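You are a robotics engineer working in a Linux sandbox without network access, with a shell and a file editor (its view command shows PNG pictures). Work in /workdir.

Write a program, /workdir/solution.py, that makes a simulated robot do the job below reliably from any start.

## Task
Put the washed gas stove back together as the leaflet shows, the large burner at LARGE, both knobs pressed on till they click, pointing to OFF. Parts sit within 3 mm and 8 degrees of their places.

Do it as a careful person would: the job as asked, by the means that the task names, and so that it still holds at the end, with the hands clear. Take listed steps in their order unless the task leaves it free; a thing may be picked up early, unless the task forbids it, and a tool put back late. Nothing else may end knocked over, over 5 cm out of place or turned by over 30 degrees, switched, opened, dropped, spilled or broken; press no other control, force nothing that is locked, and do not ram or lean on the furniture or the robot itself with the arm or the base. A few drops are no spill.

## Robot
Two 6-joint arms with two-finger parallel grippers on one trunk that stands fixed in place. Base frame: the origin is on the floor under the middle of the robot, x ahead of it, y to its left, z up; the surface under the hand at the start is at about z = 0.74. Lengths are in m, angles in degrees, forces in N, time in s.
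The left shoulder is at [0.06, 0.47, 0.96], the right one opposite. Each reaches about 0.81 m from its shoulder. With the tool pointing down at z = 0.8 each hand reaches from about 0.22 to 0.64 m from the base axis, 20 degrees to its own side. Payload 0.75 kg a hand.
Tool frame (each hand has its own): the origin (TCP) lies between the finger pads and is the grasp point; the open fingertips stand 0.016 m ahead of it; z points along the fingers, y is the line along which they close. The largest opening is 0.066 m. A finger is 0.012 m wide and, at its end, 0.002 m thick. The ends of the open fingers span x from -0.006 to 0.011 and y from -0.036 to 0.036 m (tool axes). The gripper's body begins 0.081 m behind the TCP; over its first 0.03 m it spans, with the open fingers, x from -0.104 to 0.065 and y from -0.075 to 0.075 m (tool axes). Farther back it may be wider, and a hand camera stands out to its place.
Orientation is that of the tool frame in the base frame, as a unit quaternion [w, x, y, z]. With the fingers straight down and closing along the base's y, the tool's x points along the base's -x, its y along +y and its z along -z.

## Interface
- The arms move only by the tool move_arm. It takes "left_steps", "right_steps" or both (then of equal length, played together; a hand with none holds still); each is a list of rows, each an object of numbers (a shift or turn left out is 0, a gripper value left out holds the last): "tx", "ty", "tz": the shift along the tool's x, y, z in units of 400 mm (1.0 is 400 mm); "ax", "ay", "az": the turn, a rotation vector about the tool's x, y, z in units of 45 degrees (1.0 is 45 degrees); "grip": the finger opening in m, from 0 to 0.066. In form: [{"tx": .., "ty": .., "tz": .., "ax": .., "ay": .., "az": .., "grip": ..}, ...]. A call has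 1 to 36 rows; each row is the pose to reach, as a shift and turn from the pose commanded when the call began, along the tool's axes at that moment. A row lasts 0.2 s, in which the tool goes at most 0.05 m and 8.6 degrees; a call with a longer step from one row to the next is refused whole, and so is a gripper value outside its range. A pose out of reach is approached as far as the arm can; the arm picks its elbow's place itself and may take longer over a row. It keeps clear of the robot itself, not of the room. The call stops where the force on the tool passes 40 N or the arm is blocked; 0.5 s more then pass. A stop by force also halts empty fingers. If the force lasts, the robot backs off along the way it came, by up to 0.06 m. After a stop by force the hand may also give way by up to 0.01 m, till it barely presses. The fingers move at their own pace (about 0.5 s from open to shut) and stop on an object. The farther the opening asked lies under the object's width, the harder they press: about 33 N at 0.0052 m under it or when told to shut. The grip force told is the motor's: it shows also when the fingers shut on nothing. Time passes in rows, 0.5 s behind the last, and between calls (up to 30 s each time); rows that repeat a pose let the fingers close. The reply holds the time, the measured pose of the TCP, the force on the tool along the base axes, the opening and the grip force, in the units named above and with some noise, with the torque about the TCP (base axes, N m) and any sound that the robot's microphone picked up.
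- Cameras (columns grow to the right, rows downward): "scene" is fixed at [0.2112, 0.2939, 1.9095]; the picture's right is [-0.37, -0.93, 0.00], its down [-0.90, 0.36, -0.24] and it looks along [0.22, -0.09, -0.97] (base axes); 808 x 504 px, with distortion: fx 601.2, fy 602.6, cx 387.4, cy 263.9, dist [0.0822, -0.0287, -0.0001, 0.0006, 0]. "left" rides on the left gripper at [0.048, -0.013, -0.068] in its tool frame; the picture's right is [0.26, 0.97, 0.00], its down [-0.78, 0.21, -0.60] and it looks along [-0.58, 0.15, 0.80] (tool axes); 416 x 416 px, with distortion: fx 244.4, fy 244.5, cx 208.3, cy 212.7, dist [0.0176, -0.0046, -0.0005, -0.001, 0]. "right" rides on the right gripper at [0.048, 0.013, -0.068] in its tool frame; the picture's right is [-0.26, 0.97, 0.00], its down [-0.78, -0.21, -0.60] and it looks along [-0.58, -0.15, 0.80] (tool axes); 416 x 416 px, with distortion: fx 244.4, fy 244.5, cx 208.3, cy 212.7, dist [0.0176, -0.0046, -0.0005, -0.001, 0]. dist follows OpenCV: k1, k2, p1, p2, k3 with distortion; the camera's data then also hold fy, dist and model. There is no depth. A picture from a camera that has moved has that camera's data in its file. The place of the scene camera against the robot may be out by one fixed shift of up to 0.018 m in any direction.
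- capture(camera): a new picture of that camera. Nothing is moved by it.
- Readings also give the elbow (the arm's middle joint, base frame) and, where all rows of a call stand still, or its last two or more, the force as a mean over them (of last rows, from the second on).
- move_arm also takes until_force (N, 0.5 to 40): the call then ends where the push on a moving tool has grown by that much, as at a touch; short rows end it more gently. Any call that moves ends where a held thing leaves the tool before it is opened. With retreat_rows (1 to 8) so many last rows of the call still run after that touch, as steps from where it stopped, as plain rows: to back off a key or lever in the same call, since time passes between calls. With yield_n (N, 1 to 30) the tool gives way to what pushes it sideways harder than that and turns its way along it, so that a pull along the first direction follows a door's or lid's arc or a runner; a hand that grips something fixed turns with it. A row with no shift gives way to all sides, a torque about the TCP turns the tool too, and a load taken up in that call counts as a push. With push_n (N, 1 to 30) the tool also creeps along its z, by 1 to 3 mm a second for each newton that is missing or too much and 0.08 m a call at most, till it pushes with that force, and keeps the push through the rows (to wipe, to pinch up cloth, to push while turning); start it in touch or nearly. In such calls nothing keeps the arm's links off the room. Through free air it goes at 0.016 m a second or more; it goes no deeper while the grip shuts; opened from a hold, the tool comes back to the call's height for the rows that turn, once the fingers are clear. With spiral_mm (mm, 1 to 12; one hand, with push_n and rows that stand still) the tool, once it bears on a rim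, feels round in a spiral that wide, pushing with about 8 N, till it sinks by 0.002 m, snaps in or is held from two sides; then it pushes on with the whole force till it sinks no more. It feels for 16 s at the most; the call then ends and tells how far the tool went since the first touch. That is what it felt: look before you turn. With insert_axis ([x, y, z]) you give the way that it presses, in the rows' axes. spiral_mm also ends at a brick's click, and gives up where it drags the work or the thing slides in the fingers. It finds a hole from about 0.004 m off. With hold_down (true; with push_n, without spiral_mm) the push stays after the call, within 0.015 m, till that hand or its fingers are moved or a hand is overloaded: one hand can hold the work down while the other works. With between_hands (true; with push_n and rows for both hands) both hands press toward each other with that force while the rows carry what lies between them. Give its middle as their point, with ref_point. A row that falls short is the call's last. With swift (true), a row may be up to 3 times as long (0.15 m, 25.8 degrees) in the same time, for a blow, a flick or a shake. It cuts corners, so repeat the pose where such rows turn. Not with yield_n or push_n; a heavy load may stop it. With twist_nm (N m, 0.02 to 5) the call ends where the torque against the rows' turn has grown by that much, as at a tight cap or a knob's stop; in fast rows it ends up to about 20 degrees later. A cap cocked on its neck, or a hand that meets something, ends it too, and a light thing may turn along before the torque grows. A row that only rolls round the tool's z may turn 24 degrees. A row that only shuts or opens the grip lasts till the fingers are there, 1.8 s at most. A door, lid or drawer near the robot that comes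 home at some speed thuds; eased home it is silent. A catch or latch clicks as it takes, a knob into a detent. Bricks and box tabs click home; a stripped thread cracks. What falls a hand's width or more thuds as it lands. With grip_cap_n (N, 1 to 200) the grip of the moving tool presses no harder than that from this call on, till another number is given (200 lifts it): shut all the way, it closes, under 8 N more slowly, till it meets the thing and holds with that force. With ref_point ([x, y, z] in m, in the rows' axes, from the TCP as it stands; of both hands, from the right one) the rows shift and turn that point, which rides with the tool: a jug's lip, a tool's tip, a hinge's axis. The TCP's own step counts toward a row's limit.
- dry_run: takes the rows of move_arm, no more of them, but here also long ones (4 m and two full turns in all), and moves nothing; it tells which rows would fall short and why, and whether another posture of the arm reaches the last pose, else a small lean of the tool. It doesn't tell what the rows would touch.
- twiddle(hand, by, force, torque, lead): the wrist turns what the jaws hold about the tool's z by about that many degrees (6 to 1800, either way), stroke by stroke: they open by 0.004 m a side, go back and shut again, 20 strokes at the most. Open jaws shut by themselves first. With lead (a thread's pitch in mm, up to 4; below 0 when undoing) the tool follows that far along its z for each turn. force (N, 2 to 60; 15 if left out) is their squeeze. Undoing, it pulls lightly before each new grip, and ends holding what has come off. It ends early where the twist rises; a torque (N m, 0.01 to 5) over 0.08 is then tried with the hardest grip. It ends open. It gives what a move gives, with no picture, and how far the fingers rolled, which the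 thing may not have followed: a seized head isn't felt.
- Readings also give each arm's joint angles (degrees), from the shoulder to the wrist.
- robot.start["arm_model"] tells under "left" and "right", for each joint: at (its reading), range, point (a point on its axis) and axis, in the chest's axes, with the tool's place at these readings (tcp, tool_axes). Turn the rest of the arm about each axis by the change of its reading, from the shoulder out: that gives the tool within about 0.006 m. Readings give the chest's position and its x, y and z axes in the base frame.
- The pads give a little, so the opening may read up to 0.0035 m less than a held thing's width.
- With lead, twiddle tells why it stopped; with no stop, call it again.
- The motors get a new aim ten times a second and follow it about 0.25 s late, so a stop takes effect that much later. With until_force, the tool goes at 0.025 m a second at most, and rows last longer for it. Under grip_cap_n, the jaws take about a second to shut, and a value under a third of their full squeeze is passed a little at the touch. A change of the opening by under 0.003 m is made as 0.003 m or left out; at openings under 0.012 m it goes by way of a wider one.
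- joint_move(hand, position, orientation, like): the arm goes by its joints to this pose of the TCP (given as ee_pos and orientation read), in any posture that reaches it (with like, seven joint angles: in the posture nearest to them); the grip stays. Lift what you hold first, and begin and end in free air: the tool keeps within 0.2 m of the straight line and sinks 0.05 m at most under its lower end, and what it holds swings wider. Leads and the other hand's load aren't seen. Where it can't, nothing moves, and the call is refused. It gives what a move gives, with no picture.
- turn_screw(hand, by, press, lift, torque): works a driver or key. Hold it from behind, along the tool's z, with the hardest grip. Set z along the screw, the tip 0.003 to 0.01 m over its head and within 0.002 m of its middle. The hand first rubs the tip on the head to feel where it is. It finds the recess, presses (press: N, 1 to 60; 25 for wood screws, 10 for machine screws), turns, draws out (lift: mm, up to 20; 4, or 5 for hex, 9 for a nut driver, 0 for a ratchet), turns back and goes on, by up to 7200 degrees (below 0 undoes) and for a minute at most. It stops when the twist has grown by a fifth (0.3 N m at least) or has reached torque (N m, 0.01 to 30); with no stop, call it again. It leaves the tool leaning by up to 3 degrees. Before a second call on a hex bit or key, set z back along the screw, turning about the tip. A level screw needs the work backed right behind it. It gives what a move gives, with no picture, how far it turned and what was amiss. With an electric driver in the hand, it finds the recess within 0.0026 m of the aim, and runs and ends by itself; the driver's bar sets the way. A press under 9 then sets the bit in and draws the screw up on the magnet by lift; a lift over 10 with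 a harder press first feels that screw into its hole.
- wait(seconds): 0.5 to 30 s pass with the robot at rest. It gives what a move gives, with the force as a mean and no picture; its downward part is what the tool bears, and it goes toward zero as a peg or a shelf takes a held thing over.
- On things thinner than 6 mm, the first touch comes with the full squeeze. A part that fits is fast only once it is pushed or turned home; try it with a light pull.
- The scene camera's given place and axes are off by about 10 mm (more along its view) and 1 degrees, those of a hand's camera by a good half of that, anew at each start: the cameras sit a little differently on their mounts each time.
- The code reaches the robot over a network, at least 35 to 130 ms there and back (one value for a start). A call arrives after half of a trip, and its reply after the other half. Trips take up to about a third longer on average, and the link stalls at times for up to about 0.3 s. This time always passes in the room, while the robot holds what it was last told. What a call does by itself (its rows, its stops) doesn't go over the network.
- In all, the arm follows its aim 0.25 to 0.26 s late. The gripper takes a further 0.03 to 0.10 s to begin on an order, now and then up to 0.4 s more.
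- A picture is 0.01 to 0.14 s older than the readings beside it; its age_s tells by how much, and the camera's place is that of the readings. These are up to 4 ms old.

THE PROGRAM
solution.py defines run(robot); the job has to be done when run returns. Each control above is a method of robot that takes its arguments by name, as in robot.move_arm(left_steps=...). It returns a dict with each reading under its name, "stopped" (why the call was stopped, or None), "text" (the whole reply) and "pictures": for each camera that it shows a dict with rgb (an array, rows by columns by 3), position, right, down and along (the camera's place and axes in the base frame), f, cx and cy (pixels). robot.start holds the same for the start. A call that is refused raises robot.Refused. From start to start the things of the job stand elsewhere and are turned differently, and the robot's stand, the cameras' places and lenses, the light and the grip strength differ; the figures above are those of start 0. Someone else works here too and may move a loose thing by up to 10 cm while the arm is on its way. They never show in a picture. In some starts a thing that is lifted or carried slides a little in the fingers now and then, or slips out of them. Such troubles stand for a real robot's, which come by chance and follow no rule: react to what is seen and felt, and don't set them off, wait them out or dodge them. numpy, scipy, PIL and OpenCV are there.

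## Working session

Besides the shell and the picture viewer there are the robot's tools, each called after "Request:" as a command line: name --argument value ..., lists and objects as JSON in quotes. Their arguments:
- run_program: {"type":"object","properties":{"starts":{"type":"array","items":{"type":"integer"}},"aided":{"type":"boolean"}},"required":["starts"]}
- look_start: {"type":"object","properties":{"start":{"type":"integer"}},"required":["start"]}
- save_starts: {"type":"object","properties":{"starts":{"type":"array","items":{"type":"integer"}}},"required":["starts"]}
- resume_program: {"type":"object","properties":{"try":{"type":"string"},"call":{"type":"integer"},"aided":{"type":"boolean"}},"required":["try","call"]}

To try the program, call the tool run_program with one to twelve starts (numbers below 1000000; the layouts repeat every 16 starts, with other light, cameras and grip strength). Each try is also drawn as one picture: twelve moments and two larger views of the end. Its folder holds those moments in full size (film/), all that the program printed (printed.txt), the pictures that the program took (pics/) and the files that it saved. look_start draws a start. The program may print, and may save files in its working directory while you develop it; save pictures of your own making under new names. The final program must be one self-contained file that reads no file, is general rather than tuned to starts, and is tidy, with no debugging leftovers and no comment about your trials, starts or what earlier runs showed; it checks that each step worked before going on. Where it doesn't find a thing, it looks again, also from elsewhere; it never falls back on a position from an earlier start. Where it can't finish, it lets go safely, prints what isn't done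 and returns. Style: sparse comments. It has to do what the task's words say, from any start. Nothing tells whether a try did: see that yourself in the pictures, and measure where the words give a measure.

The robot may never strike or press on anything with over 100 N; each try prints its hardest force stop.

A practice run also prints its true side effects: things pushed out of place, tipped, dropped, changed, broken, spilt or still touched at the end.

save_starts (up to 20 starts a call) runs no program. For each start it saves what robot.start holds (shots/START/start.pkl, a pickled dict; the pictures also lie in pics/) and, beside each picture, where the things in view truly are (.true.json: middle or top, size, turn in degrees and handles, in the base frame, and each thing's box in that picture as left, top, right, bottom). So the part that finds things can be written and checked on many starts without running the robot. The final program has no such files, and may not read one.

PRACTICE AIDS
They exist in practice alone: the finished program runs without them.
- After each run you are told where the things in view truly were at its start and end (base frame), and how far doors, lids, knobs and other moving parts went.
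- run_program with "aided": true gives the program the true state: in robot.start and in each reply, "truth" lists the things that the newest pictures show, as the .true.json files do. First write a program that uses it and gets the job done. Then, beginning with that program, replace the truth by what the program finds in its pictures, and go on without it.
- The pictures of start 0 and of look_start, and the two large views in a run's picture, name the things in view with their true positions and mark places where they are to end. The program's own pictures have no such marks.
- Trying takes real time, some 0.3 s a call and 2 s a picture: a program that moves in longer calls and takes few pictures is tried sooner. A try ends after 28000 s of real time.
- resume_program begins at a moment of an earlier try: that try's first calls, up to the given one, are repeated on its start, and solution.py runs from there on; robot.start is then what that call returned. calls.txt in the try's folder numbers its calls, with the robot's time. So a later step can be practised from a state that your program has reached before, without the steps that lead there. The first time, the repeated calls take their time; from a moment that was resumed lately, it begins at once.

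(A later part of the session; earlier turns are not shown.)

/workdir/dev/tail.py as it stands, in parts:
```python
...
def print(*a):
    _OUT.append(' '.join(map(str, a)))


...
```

Request:
run_program --starts '[7001,7102,7203,7304,7405,7506]'

```text
start 7001: the program ran to its end; ended at 1054 s after 427 calls; force stops 0; side effects: none; picture: runs/041_start7001/film.png
truly, at the start (base frame, m): table-top gas stove middle [0.567, 0.026, 0.782], turned -90.0 degrees; drip pan middle [0.365, 0.372, 0.752], turned -86.0 degrees; large burner base middle [0.394, -0.048, 0.761], turned -37.0 degrees; large flame ring middle [0.298, -0.012, 0.752], turned 1.0 degrees; large burner cap middle [0.289, 0.251, 0.754], turned 69.0 degrees; pan support middle [0.62, 0.394, 0.776], turned -81.0 degrees; drip pan middle [0.409, -0.3, 0.752], turned -13.0 degrees; small burner base middle [0.389, 0.19, 0.761], turned -90.0 degrees; small flame ring middle [0.284, 0.061, 0.752], turned -7.0 degrees; small burner cap middle [0.289, -0.257, 0.754], turned -24.0 degrees; pan support middle [0.647, -0.3, 0.776], turned 119.0 degrees; stove knob middle [0.345, 0.052, 0.758], turned 11.0 degrees; stove knob middle [0.322, -0.123, 0.758], turned 170.0 degrees; blue work board middle [0.592, 0.026, 0.743], turned -90.0 degrees
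truly, at the end (base frame, m): table-top gas stove middle [0.567, 0.026, 0.782], turned -90.0 degrees; drip pan middle [0.589, 0.126, 0.807], turned 136.0 degrees; large burner base middle [0.589, 0.126, 0.819], turned -44.0 degrees; large flame ring middle [0.589, 0.126, 0.834], turned 71.0 degrees; large burner cap middle [0.589, 0.126, 0.842], turned -171.0 degrees; pan support middle [0.589, 0.127, 0.831], turned -90.0 degrees; drip pan middle [0.591, -0.074, 0.807], turned -102.0 degrees; small burner base middle [0.59, -0.074, 0.819], turned 156.0 degrees; small flame ring middle [0.59, -0.074, 0.834], turned -124.0 degrees; small burner cap middle [0.59, -0.074, 0.842], turned -133.0 degrees; pan support middle [0.59, -0.074, 0.831], turned 179.0 degrees; stove knob middle [0.473, 0.126, 0.817], turned -90.0 degrees; stove knob middle [0.474, -0.074, 0.817], turned -89.0 degrees; tomato carton middle [0.34, 0.611, 0.759], turned -4.0 degrees; brown carton right bottom flap middle [0.325, 0.902, 0.745], turned to -0.0 degrees (shut 90.0, open 0.0); brown carton back bottom flap middle [0.321, 0.938, 0.752], turned to 0.0 degrees (shut 90.0, open 0.0)
truly, parts that move: brown carton right bottom flap turns from 90 (shut) to 0 (open) degrees: -0 at the start, -0 to -0 on the way, -0 at the end; brown carton back bottom flap turns from 90 (shut) to 0 (open) degrees: 0 at the start, 0 to 0 on the way, 0 at the end
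Trying again: the small burner base is not where it was

start 7102: the program ran to its end; ended at 1095 s after 442 calls; force stops 0; side effects: none; picture: runs/041_start7102/film.png
truly, at the start (base frame, m): table-top gas stove middle [0.599, 0.092, 0.782], turned -90.0 degrees; drip pan middle [0.442, 0.427, 0.752], turned 20.0 degrees; large burner base middle [0.422, -0.073, 0.761], turned -90.0 degrees; large flame ring middle [0.421, 0.147, 0.752], turned -90.0 degrees; large burner cap middle [0.346, 0.285, 0.754], turned 26.0 degrees; pan support middle [0.639, 0.433, 0.776], turned 42.0 degrees; drip pan middle [0.382, -0.247, 0.752], turned -171.0 degrees; small burner base middle [0.352, 0.102, 0.761], turned 116.0 degrees; small flame ring middle [0.311, -0.02, 0.752], turned -75.0 degrees; small burner cap middle [0.51, -0.199, 0.754], turned 121.0 degrees; pan support middle [0.677, -0.254, 0.776], turned 128.0 degrees; stove knob middle [0.374, 0.21, 0.758], turned 173.0 degrees; stove knob middle [0.349, 0.04, 0.758], turned 7.0 degrees; blue work board middle [0.623, 0.092, 0.743], turned -90.0 degrees
truly, at the end (base frame, m): table-top gas stove middle [0.599, 0.092, 0.782], turned -90.0 degrees; drip pan middle [0.622, 0.192, 0.807], turned 91.0 degrees; large burner base middle [0.62, 0.192, 0.819], turned -70.0 degrees; large flame ring middle [0.621, 0.192, 0.834], turned 15.0 degrees; large burner cap middle [0.622, 0.192, 0.842], turned -86.0 degrees; pan support middle [0.621, 0.192, 0.831], turned 0.0 degrees; drip pan middle [0.621, -0.008, 0.807], turned -58.0 degrees; small burner base middle [0.621, -0.008, 0.819], turned 53.0 degrees; small flame ring middle [0.62, -0.009, 0.834], turned -156.0 degrees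; small burner cap middle [0.62, -0.01, 0.842], turned 70.0 degrees; pan support middle [0.62, -0.009, 0.831], turned -179.0 degrees; stove knob middle [0.505, 0.192, 0.817], turned -90.0 degrees; stove knob middle [0.505, -0.008, 0.817], turned -89.0 degrees
Trying again: the large flame ring is not where it was

start 7203: the program ran to its end; ended at 1060 s after 462 calls; force stops 0; side effects: none; picture: runs/041_start7203/film.png
truly, at the start (base frame, m): table-top gas stove middle [0.668, 0.147, 0.782], turned -89.0 degrees; drip pan middle [0.524, 0.445, 0.752], turned -89.0 degrees; large burner base middle [0.409, -0.158, 0.761], turned 97.0 degrees; large flame ring middle [0.396, 0.22, 0.752], turned -166.0 degrees; large burner cap middle [0.409, 0.387, 0.754], turned -134.0 degrees; pan support middle [0.697, 0.535, 0.776], turned -105.0 degrees; drip pan middle [0.53, -0.243, 0.752], turned -173.0 degrees; small burner base middle [0.388, 0.047, 0.761], turned -149.0 degrees; small flame ring middle [0.4, 0.134, 0.752], turned 18.0 degrees; small burner cap middle [0.462, -0.048, 0.754], turned -99.0 degrees; pan support middle [0.734, -0.224, 0.776], turned -39.0 degrees; stove knob middle [0.389, 0.301, 0.758], turned -96.0 degrees; stove knob middle [0.478, 0.082, 0.758], turned -102.0 degrees
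truly, at the end (base frame, m): table-top gas stove middle [0.668, 0.147, 0.782], turned -89.0 degrees; drip pan middle [0.689, 0.248, 0.807], turned -37.0 degrees; large burner base middle [0.689, 0.248, 0.819], turned 107.0 degrees; large flame ring middle [0.688, 0.248, 0.834], turned 150.0 degrees; large burner cap middle [0.689, 0.248, 0.842], turned -43.0 degrees; pan support middle [0.69, 0.248, 0.831], turned -179.0 degrees; drip pan middle [0.692, 0.048, 0.807], turned 167.0 degrees; small burner base middle [0.691, 0.047, 0.819], turned 172.0 degrees; small flame ring middle [0.691, 0.048, 0.834], turned 100.0 degrees; small burner cap middle [0.69, 0.048, 0.842], turned -76.0 degrees; pan support middle [0.692, 0.047, 0.831], turned 1.0 degrees; stove knob middle [0.573, 0.246, 0.817], turned -89.0 degrees; stove knob middle [0.576, 0.046, 0.817], turned -90.0 degrees; tomato carton middle [0.44, 0.711, 0.759], turned -4.0 degrees
Trying again: the large flame ring is not where it was

start 7304: the program ran to its end; ended at 860 s after 384 calls; force stops 0; side effects: none; picture: runs/041_start7304/film.png
truly, at the start (base frame, m): table-top gas stove middle [0.565, 0.134, 0.782], turned -90.0 degrees; drip pan middle [0.389, 0.474, 0.752], turned -126.0 degrees; large burner base middle [0.39, 0.227, 0.761], turned 99.0 degrees; large flame ring middle [0.309, 0.211, 0.752], turned -91.0 degrees; large burner cap middle [0.326, 0.339, 0.754], turned -90.0 degrees; pan support middle [0.597, 0.493, 0.776], turned 139.0 degrees; drip pan middle [0.388, -0.213, 0.752], turned 126.0 degrees; small burner base middle [0.394, -0.001, 0.761], turned -30.0 degrees; small flame ring middle [0.386, 0.1, 0.752], turned 93.0 degrees; small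 burner cap middle [0.287, 0.118, 0.754], turned 134.0 degrees; pan support middle [0.619, -0.233, 0.776], turned 117.0 degrees; stove knob middle [0.297, 0.272, 0.758], turned -88.0 degrees; stove knob middle [0.312, -0.027, 0.758], turned -126.0 degrees
truly, at the end (base frame, m): table-top gas stove middle [0.565, 0.134, 0.782], turned -90.0 degrees; drip pan middle [0.587, 0.234, 0.807], turned 113.0 degrees; large burner base middle [0.587, 0.234, 0.819], turned 69.0 degrees; large burner cap middle [0.587, 0.234, 0.842], turned 29.0 degrees; pan support middle [0.587, 0.235, 0.831], turned 90.0 degrees; drip pan middle [0.588, 0.034, 0.807], turned -134.0 degrees; small burner base middle [0.587, 0.034, 0.819], turned -61.0 degrees; small flame ring middle [0.587, 0.034, 0.834], turned 43.0 degrees; small burner cap middle [0.587, 0.034, 0.842], turned -126.0 degrees; pan support middle [0.588, 0.034, 0.831], turned 180.0 degrees; stove knob middle [0.472, 0.234, 0.817], turned -91.0 degrees; stove knob middle [0.472, 0.034, 0.817], turned -90.0 degrees; tomato carton middle [0.34, 0.711, 0.759], turned -4.0 degrees; brown carton right bottom flap middle [0.325, 1.002, 0.745], turned to -0.0 degrees (shut 90.0, open 0.0)
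truly, parts that move: brown carton right bottom flap turns from 90 (shut) to 0 (open) degrees: -0 at the start, -0 to -0 on the way, -0 at the end

start 7405: the program ran to its end; ended at 1108 s after 450 calls; force stops 0; side effects: none; picture: runs/041_start7405/film.png
truly, at the start (base frame, m): table-top gas stove middle [0.62, 0.19, 0.782], turned -88.0 degrees; drip pan middle [0.46, 0.508, 0.752], turned 66.0 degrees; large burner base middle [0.417, 0.004, 0.761], turned -89.0 degrees; large flame ring middle [0.401, 0.201, 0.752], turned 34.0 degrees; large burner cap middle [0.331, 0.393, 0.754], turned 93.0 degrees; pan support middle [0.68, 0.562, 0.776], turned -105.0 degrees; drip pan middle [0.499, -0.195, 0.752], turned 1.0 degrees; small burner base middle [0.434, 0.331, 0.761], turned -108.0 degrees; small flame ring middle [0.504, -0.087, 0.752], turned -8.0 degrees; small burner cap middle [0.377, -0.129, 0.754], turned 26.0 degrees; pan support middle [0.706, -0.12, 0.776], turned 108.0 degrees; stove knob middle [0.374, 0.331, 0.758], turned -80.0 degrees; stove knob middle [0.353, 0.091, 0.758], turned 80.0 degrees; blue work board middle [0.644, 0.191, 0.743], turned -88.0 degrees
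truly, at the end (base frame, m): table-top gas stove middle [0.62, 0.19, 0.782], turned -88.0 degrees; drip pan middle [0.638, 0.291, 0.807], turned 116.0 degrees; large burner base middle [0.638, 0.289, 0.819], turned -81.0 degrees; large flame ring middle [0.639, 0.289, 0.834], turned -25.0 degrees; large burner cap middle [0.639, 0.29, 0.842], turned -36.0 degrees; pan support middle [0.639, 0.29, 0.831], turned -178.0 degrees; drip pan middle [0.646, 0.09, 0.807], turned 43.0 degrees; small burner base middle [0.645, 0.091, 0.819], turned -166.0 degrees; small flame ring middle [0.644, 0.091, 0.834], turned -5.0 degrees; small burner cap middle [0.643, 0.091, 0.842], turned 57.0 degrees; pan support middle [0.644, 0.091, 0.831], turned 92.0 degrees; stove knob middle [0.523, 0.286, 0.817], turned -88.0 degrees; stove knob middle [0.53, 0.087, 0.817], turned -88.0 degrees
Trying again: the large burner base is not where it was

start 7506: the program ran to its end; ended at 1462 s after 518 calls; force stops 0; side effects: none; picture: runs/041_start7506/film.png
truly, at the start (base frame, m): table-top gas stove middle [0.59, 0.153, 0.782], turned -90.0 degrees; drip pan middle [0.45, 0.453, 0.752], turned -90.0 degrees; large burner base middle [0.413, -0.012, 0.761], turned -90.0 degrees; large flame ring middle [0.386, 0.226, 0.752], turned -136.0 degrees; large burner cap middle [0.316, 0.456, 0.754], turned 81.0 degrees; pan support middle [0.665, 0.536, 0.776], turned -174.0 degrees; drip pan middle [0.407, -0.217, 0.752], turned -136.0 degrees; small burner base middle [0.487, 0.554, 0.761], turned -1.0 degrees; small flame ring middle [0.408, 0.133, 0.752], turned 122.0 degrees; small burner cap middle [0.335, -0.087, 0.754], turned -95.0 degrees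; pan support middle [0.644, -0.246, 0.776], turned -105.0 degrees; stove knob middle [0.302, 0.191, 0.758], turned 104.0 degrees; stove knob middle [0.315, 0.051, 0.758], turned -4.0 degrees
truly, at the end (base frame, m): table-top gas stove middle [0.591, 0.153, 0.782], turned -90.0 degrees; drip pan middle [0.613, 0.254, 0.807], turned -16.0 degrees; large burner base middle [0.613, 0.252, 0.819], turned -95.0 degrees; large flame ring middle [0.614, 0.252, 0.834], turned 153.0 degrees; large burner cap middle [0.613, 0.253, 0.842], turned -58.0 degrees; pan support middle [0.613, 0.253, 0.831], turned 90.0 degrees; drip pan middle [0.612, 0.053, 0.807], turned -155.0 degrees; small burner base middle [0.612, 0.053, 0.819], turned 34.0 degrees; small flame ring middle [0.611, 0.054, 0.834], turned 58.0 degrees; small burner cap middle [0.611, 0.053, 0.842], turned -104.0 degrees; pan support middle [0.612, 0.052, 0.831], turned -90.0 degrees; stove knob middle [0.497, 0.253, 0.817], turned -90.0 degrees; stove knob middle [0.497, 0.053, 0.817], turned -90.0 degrees; tomato carton middle [0.39, 0.711, 0.759], turned -4.0 degrees
truly, parts that move: brown carton right bottom flap turns from 90 (shut) to 0 (open) degrees: -0 at the start, -0 to -0 on the way, -0 at the end; brown carton back bottom flap turns from 90 (shut) to 0 (open) degrees: 0 at the start, 0 to 0 on the way, 0 at the end
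Trying again: the left arm was stopped: stopped in row 7 (left hand): the held thing left the tool; the commanded pose is now the measured one
Trying again: the left arm was stopped: stopped in row 8 (left hand): the held thing left the tool; the commanded pose is now the measured one
```

```bash
cd /workdir; ls runs/041_start7506/pics | grep scene.png | tr '\n' ' '; echo; ls runs/041_start7304/pics | grep png | tail -22 | tr '\n' ' '; ls runs/041_start7506/pics | grep png | tail -3
```

```text
000_scene.png 008_scene.png 050_scene.png 051_scene.png 101_scene.png 228_scene.png 
352_right.png 355_right.png 357_right.png 362_right.png 368_left.png 371_left.png 374_left.png 377_left.png 379_left.png 381_left.png 383_left.png 389_left.png 398_left.png 400_left.png 402_left.png 404_left.png 407_left.png 410_left.png 412_left.png 414_left.png 419_left.png 427_left.png 553_left.png
558_left.png
567_left.png
```

```bash
cd /workdir; ls runs/041_start7506/pics | grep png | awk -F_ '$1>215 && $1<345' | tr '\n' ' '; python3 - <<'EOF'
import cv2,numpy as np
def g(p,crop=None,k=1):
    im=cv2.imread(p); im=np.clip(255*(im/255.)**0.6,0,255).astype(np.uint8)
    if 'scene' not in p: im=im[::-1,::-1]
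    return cv2.resize(im,(int(im.shape[1]*330/im.shape[0]),330))
cv2.imwrite('tmp/a.png',np.hstack([g('runs/041_start7304/pics/389_left.png'),g('runs/041_start7304/pics/427_left.png'),g('runs/041_start7506/pics/228_scene.png')]))
EOF
```

```text
217_left.png 220_left.png 228_scene.png 231_right.png 236_left.png 238_left.png 240_left.png 243_left.png 247_right.png 249_right.png 252_right.png 254_right.png 260_left.png 262_left.png 264_left.png 267_left.png 269_left.png 271_left.png 274_left.png 277_left.png 282_left.png 285_left.png 287_left.png 290_left.png 293_left.png 296_left.png 298_left.png 300_left.png 303_left.png 307_left.png 312_left.png 315_left.png 317_left.png 320_left.png 323_left.png 325_left.png 327_left.png 330_left.png 334_left.png 339_left.png 342_left.png 
```

View /workdir/tmp/a.png

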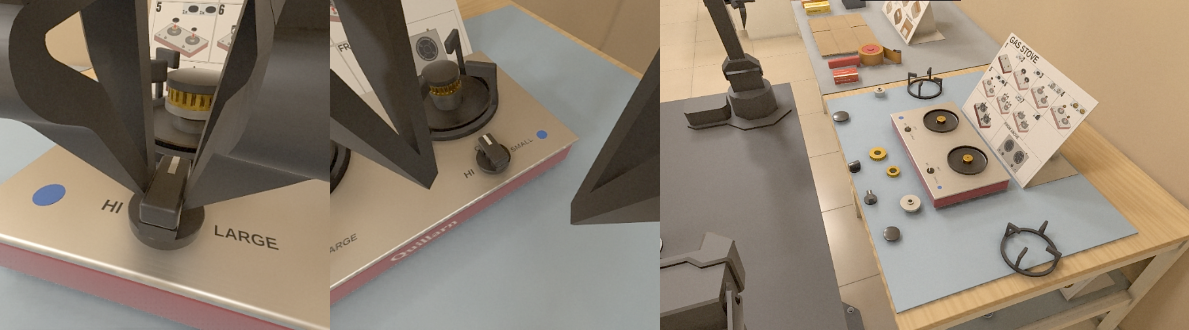

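Request:
run_program --starts '[8000,8117,8231,8348,8452,8571]'

```text
start 8000: the program ran to its end; ended at 908 s after 384 calls; force stops 0; side effects: none; picture: runs/042_start8000/film.png
truly, at the start (base frame, m): table-top gas stove middle [0.597, 0.169, 0.782], turned -91.0 degrees; drip pan middle [0.454, 0.502, 0.752], turned -171.0 degrees; large burner base middle [0.338, -0.151, 0.761], turned 139.0 degrees; large flame ring middle [0.418, 0.113, 0.752], turned -135.0 degrees; large burner cap middle [0.361, 0.377, 0.754], turned -91.0 degrees; pan support middle [0.678, 0.507, 0.776], turned 49.0 degrees; drip pan middle [0.452, -0.129, 0.752], turned -91.0 degrees; small burner base middle [0.387, 0.282, 0.761], turned -146.0 degrees; small flame ring middle [0.305, 0.069, 0.752], turned -24.0 degrees; small burner cap middle [0.32, 0.169, 0.754], turned -177.0 degrees; pan support middle [0.646, -0.194, 0.776], turned -59.0 degrees; stove knob middle [0.315, 0.313, 0.758], turned -15.0 degrees; stove knob middle [0.372, -0.004, 0.758], turned -165.0 degrees; blue work board middle [0.622, 0.168, 0.743], turned -91.0 degrees
truly, at the end (base frame, m): table-top gas stove middle [0.597, 0.169, 0.782], turned -91.0 degrees; drip pan middle [0.62, 0.268, 0.807], turned -113.0 degrees; large burner base middle [0.62, 0.268, 0.819], turned -131.0 degrees; large flame ring middle [0.621, 0.268, 0.834], turned -157.0 degrees; large burner cap middle [0.621, 0.268, 0.842], turned 18.0 degrees; pan support middle [0.621, 0.268, 0.831], turned -1.0 degrees; drip pan middle [0.617, 0.069, 0.807], turned -52.0 degrees; small burner base middle [0.617, 0.069, 0.819], turned 112.0 degrees; small flame ring middle [0.616, 0.069,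 0.834], turned -67.0 degrees; small burner cap middle [0.615, 0.069, 0.842], turned -67.0 degrees; pan support middle [0.617, 0.069, 0.831], turned 0.0 degrees; stove knob middle [0.505, 0.27, 0.817], turned -91.0 degrees; stove knob middle [0.502, 0.07, 0.817], turned -91.0 degrees; tomato carton middle [0.39, 0.711, 0.759], turned -4.0 degrees
truly, parts that move: brown carton right bottom flap turns from 90 (shut) to 0 (open) degrees: -0 at the start, -0 to -0 on the way, -0 at the end
Trying again: the small flame ring is not where it was

start 8117: the program ran to its end; ended at 1002 s after 407 calls; force stops 0; side effects: none; picture: runs/042_start8117/film.png
truly, at the start (base frame, m): table-top gas stove middle [0.559, 0.126, 0.782], turned -91.0 degrees; drip pan middle [0.424, 0.429, 0.752], turned -91.0 degrees; large burner base middle [0.503, -0.185, 0.761], turned -119.0 degrees; large flame ring middle [0.388, 0.225, 0.752], turned -110.0 degrees; large burner cap middle [0.323, 0.336, 0.754], turned -91.0 degrees; pan support middle [0.618, 0.517, 0.776], turned -34.0 degrees; drip pan middle [0.336, -0.223, 0.752], turned 161.0 degrees; small burner base middle [0.304, 0.415, 0.761], turned 8.0 degrees; small flame ring middle [0.306, 0.111, 0.752], turned 115.0 degrees; small burner cap middle [0.379, 0.07, 0.754], turned -160.0 degrees; pan support middle [0.646, -0.235, 0.776], turned 59.0 degrees; stove knob middle [0.298, 0.224, 0.758], turned -5.0 degrees; stove knob middle [0.308, -0.013, 0.758], turned 63.0 degrees; blue work board middle [0.583, 0.126, 0.743], turned -91.0 degrees
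truly, at the end (base frame, m): table-top gas stove middle [0.559, 0.126, 0.782], turned -91.0 degrees; drip pan middle [0.583, 0.227, 0.807], turned -96.0 degrees; large burner base middle [0.582, 0.226, 0.819], turned -40.0 degrees; large flame ring middle [0.583, 0.226, 0.834], turned -141.0 degrees; large burner cap middle [0.583, 0.227, 0.842], turned 28.0 degrees; pan support middle [0.582, 0.227, 0.831], turned -91.0 degrees; drip pan middle [0.579, 0.026, 0.807], turned -90.0 degrees; small burner base middle [0.579, 0.026, 0.819], turned -120.0 degrees; small flame ring middle [0.579, 0.026, 0.834], turned -166.0 degrees; small burner cap middle [0.578, 0.026, 0.842], turned 150.0 degrees; pan support middle [0.579, 0.026, 0.831], turned 89.0 degrees; stove knob middle [0.467, 0.228, 0.817], turned -91.0 degrees; stove knob middle [0.464, 0.028, 0.817], turned -91.0 degrees; tomato carton middle [0.34, 0.661, 0.759], turned -4.0 degrees
truly, parts that move: brown carton back bottom flap turns from 90 (shut) to 0 (open) degrees: 0 at the start, 0 to 0 on the way, 0 at the end
Trying again: the drip pan is not where it was

start 8231: the program ran to its end; ended at 951 s after 405 calls; force stops 0; side effects: none; picture: runs/042_start8231/film.png
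truly, at the start (base frame, m): table-top gas stove middle [0.56, 0.158, 0.782], turned -91.0 degrees; drip pan middle [0.417, 0.522, 0.752], turned 179.0 degrees; large burner base middle [0.284, 0.003, 0.761], turned -4.0 degrees; large flame ring middle [0.32, 0.29, 0.752], turned -96.0 degrees; large burner cap middle [0.296, 0.404, 0.754], turned -124.0 degrees; pan support middle [0.668, 0.503, 0.776], turned 122.0 degrees; drip pan middle [0.343, -0.192, 0.752], turned 79.0 degrees; small burner base middle [0.38, 0.391, 0.761], turned 178.0 degrees; small flame ring middle [0.368, 0.111, 0.752], turned 28.0 degrees; small burner cap middle [0.27, -0.064, 0.754], turned -96.0 degrees; pan support middle [0.557, -0.211, 0.776], turned -41.0 degrees; stove knob middle [0.3, 0.211, 0.758], turned 132.0 degrees; stove knob middle [0.271, 0.116, 0.758], turned -153.0 degrees; blue work board middle [0.585, 0.158, 0.743], turned -91.0 degrees
truly, at the end (base frame, m): table-top gas stove middle [0.56, 0.158, 0.782], turned -91.0 degrees; drip pan middle [0.584, 0.258, 0.807], turned 77.0 degrees; large burner base middle [0.584, 0.258, 0.819], turned 86.0 degrees; large burner cap middle [0.583, 0.258, 0.842], turned -6.0 degrees; pan support middle [0.584, 0.258, 0.831], turned 89.0 degrees; drip pan middle [0.58, 0.059, 0.807], turned 90.0 degrees; small burner base middle [0.581, 0.059, 0.819], turned -123.0 degrees; small flame ring middle [0.581, 0.059, 0.834], turned -33.0 degrees; small burner cap middle [0.58, 0.059, 0.842], turned -17.0 degrees; pan support middle [0.579, 0.058, 0.831], turned -91.0 degrees; stove knob middle [0.468, 0.26, 0.817], turned -91.0 degrees; stove knob middle [0.465, 0.06, 0.817], turned -91.0 degrees; tomato carton middle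 [0.34, 0.711, 0.759], turned -4.0 degrees; brown carton right bottom flap middle [0.325, 1.002, 0.745], turned to -0.0 degrees (shut 90.0, open 0.0)
truly, parts that move: brown carton right bottom flap turns from 90 (shut) to 0 (open) degrees: -0 at the start, -0 to -0 on the way, -0 at the end

start 8348: the program ran to its end; ended at 888 s after 378 calls; force stops 0; side effects: none; picture: runs/042_start8348/film.png
truly, at the start (base frame, m): table-top gas stove middle [0.595, 0.23, 0.782], turned -90.0 degrees; drip pan middle [0.41, 0.611, 0.752], turned 35.0 degrees; large burner base middle [0.417, 0.066, 0.761], turned -90.0 degrees; large flame ring middle [0.354, 0.238, 0.752], turned 90.0 degrees; large burner cap middle [0.341, 0.464, 0.754], turned -68.0 degrees; pan support middle [0.683, 0.559, 0.776], turned 86.0 degrees; drip pan middle [0.419, -0.147, 0.752], turned 115.0 degrees; small burner base middle [0.419, 0.396, 0.761], turned -90.0 degrees; small flame ring middle [0.386, 0.306, 0.752], turned 49.0 degrees; small burner cap middle [0.363, -0.022, 0.754], turned 37.0 degrees; pan support middle [0.629, -0.144, 0.776], turned -21.0 degrees; stove knob middle [0.324, 0.347, 0.758], turned 1.0 degrees; stove knob middle [0.327, 0.144, 0.758], turned 77.0 degrees; blue work board middle [0.62, 0.23, 0.743], turned -90.0 degrees
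truly, at the end (base frame, m): table-top gas stove middle [0.595, 0.23, 0.782], turned -90.0 degrees; drip pan middle [0.618, 0.33, 0.807], turned 74.0 degrees; large burner base middle [0.618, 0.329, 0.819], turned -91.0 degrees; large flame ring middle [0.619, 0.329, 0.834], turned -145.0 degrees; large burner cap middle [0.618, 0.329, 0.842], turned 161.0 degrees; pan support middle [0.619, 0.33, 0.831], turned 0.0 degrees; drip pan middle [0.617, 0.13, 0.807], turned 114.0 degrees; small burner base middle [0.617, 0.13, 0.819], turned -161.0 degrees; small flame ring middle [0.617, 0.13, 0.834], turned -62.0 degrees; small burner cap middle [0.616, 0.131, 0.842], turned 46.0 degrees; pan support middle [0.617, 0.13, 0.831], turned 0.0 degrees; stove knob middle [0.503, 0.331, 0.817], turned -91.0 degrees; stove knob middle [0.501, 0.131, 0.817], turned -90.0 degrees; tomato carton middle [0.39, 0.811, 0.759], turned -4.0 degrees
truly, parts that move: brown carton right wall turns from 90 (shut) to 0 (open) degrees: 2 at the start, 2 to 2 on the way, 2 at the end

start 8452: the program ran to its end; ended at 950 s after 383 calls; force stops 0; side effects: none; picture: runs/042_start8452/film.png
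truly, at the start (base frame, m): table-top gas stove middle [0.601, 0.018, 0.782], turned -89.0 degrees; drip pan middle [0.395, 0.371, 0.752], turned 29.0 degrees; large burner base middle [0.322, -0.026, 0.761], turned 112.0 degrees; large flame ring middle [0.327, 0.06, 0.752], turned -16.0 degrees; large burner cap middle [0.32, 0.212, 0.754], turned 12.0 degrees; pan support middle [0.655, 0.371, 0.776], turned 48.0 degrees; drip pan middle [0.382, -0.321, 0.752], turned -114.0 degrees; small burner base middle [0.425, 0.017, 0.761], turned -89.0 degrees; small flame ring middle [0.436, -0.084, 0.752], turned -59.0 degrees; small burner cap middle [0.621, -0.25, 0.754], turned 95.0 degrees; pan support middle [0.687, -0.371, 0.776], turned -98.0 degrees; stove knob middle [0.421, 0.154, 0.758], turned 32.0 degrees; stove knob middle [0.357, -0.1, 0.758], turned -69.0 degrees; blue work board middle [0.626, 0.018, 0.743], turned -89.0 degrees
truly, at the end (base frame, m): table-top gas stove middle [0.601, 0.018, 0.782], turned -89.0 degrees; drip pan middle [0.622, 0.118, 0.807], turned 132.0 degrees; large burner base middle [0.622, 0.118, 0.819], turned 173.0 degrees; large flame ring middle [0.622, 0.117, 0.834], turned 74.0 degrees; large burner cap middle [0.622, 0.116, 0.842], turned 123.0 degrees; pan support middle [0.623, 0.118, 0.831], turned 1.0 degrees; drip pan middle [0.624, -0.083, 0.807], turned -4.0 degrees; small burner base middle [0.624, -0.083, 0.819], turned -88.0 degrees; small flame ring middle [0.624, -0.083, 0.834], turned -27.0 degrees; small burner cap middle [0.624, -0.083, 0.842], turned 106.0 degrees; pan support middle [0.625, -0.083, 0.831], turned -90.0 degrees; stove knob middle [0.507, 0.117, 0.817], turned -89.0 degrees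; stove knob middle [0.509, -0.083, 0.817], turned -89.0 degrees; brown carton right bottom flap middle [0.375, 0.852, 0.745], turned to -0.0 degrees (shut 90.0, open 0.0); brown carton back bottom flap middle [0.371, 0.888, 0.752], turned to 0.0 degrees (shut 90.0, open 0.0); tomato carton middle [0.39, 0.561, 0.759], turned -4.0 degrees
truly, parts that move: brown carton right bottom flap turns from 90 (shut) to 0 (open) degrees: -0 at the start, -0 to -0 on the way, -0 at the end; brown carton back bottom flap turns from 90 (shut) to 0 (open) degrees: 0 at the start, 0 to 0 on the way, 0 at the end

start 8571: the program ran to its end; ended at 1210 s after 479 calls; force stops 0; side effects: none; picture: runs/042_start8571/film.png
truly, at the start (base frame, m): table-top gas stove middle [0.547, 0.205, 0.782], turned -90.0 degrees; drip pan middle [0.405, 0.505, 0.752], turned -90.0 degrees; large burner base middle [0.37, 0.039, 0.761], turned -90.0 degrees; large flame ring middle [0.375, 0.222, 0.752], turned -86.0 degrees; large burner cap middle [0.377, 0.339, 0.754], turned -94.0 degrees; pan support middle [0.608, 0.599, 0.776], turned 89.0 degrees; drip pan middle [0.375, -0.149, 0.752], turned -100.0 degrees; small burner base middle [0.292, 0.492, 0.761], turned 4.0 degrees; small flame ring middle [0.284, 0.218, 0.752], turned -108.0 degrees; small burner cap middle [0.38, -0.035, 0.754], turned 116.0 degrees; pan support middle [0.656, -0.157, 0.776], turned -55.0 degrees; stove knob middle [0.277, 0.409, 0.758], turned -85.0 degrees; stove knob middle [0.304, 0.125, 0.758], turned -147.0 degrees; blue work board middle [0.572, 0.206, 0.743], turned -90.0 degrees
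truly, at the end (base frame, m): table-top gas stove middle [0.547, 0.205, 0.782], turned -90.0 degrees; drip pan middle [0.569, 0.307, 0.807], turned -60.0 degrees; large burner base middle [0.569, 0.305, 0.819], turned -49.0 degrees; large flame ring middle [0.569, 0.306, 0.834], turned -116.0 degrees; large burner cap middle [0.57, 0.305, 0.842], turned -144.0 degrees; pan support middle [0.569, 0.306, 0.831], turned 0.0 degrees; drip pan middle [0.57, 0.105, 0.807], turned -41.0 degrees; small burner base middle [0.569, 0.106, 0.819], turned 76.0 degrees; small flame ring middle [0.569, 0.106, 0.834], turned 11.0 degrees; small burner cap middle [0.568, 0.106, 0.842], turned 86.0 degrees; pan support middle [0.569, 0.106, 0.831], turned 0.0 degrees; stove knob middle [0.453, 0.305, 0.817], turned -90.0 degrees; stove knob middle [0.454, 0.105, 0.817], turned -90.0 degrees; tomato carton middle [0.34, 0.761, 0.759], turned -4.0 degrees
Trying again: the left arm was stopped: stopped in row 3 (left hand): the held thing left the tool; the commanded pose is now the measured one
```

```bash
cd /workdir; cmp solution.py runs/042_start8571/solution.py && cmp solution.py runs/038_start6400/solution.py && echo same; grep -c -E "pickle|_wrap|truth|imwrite" solution.py; ls runs/042_start8571/pics | grep scene.png | tr '\n' ' '; python3 - <<'EOF'
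import cv2,numpy as np,glob
def g(p):
    im=cv2.imread(p); im=np.clip(255*(im/255.)**0.6,0,255).astype(np.uint8)
    if 'scene' not in p: im=im[::-1,::-1]
    return cv2.resize(im,(int(im.shape[1]*330/im.shape[0]),330))
a=sorted(glob.glob('runs/042_start8231/pics/*_left.png')); s=sorted(glob.glob('runs/042_start8571/pics/*_scene.png'))
b=sorted(glob.glob('runs/042_start8571/pics/*_left.png'))
print(a[-11],s[-1],b[-11])
cv2.imwrite('tmp/a.png',np.hstack([g(a[-11]),g(s[-1]),g(b[-11])]))
EOF
```

```text
same
0
000_scene.png 008_scene.png 049_scene.png 050_scene.png 428_scene.png runs/042_start8231/pics/380_left.png runs/042_start8571/pics/428_scene.png runs/042_start8571/pics/474_left.png
```

View /workdir/tmp/a.png

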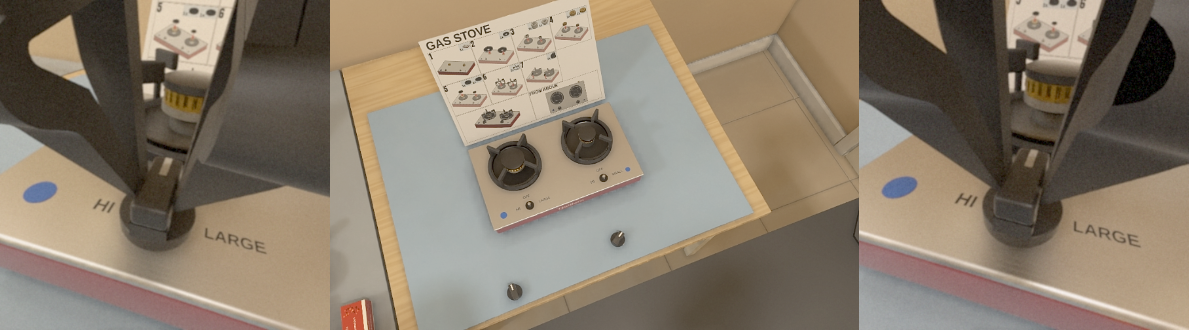

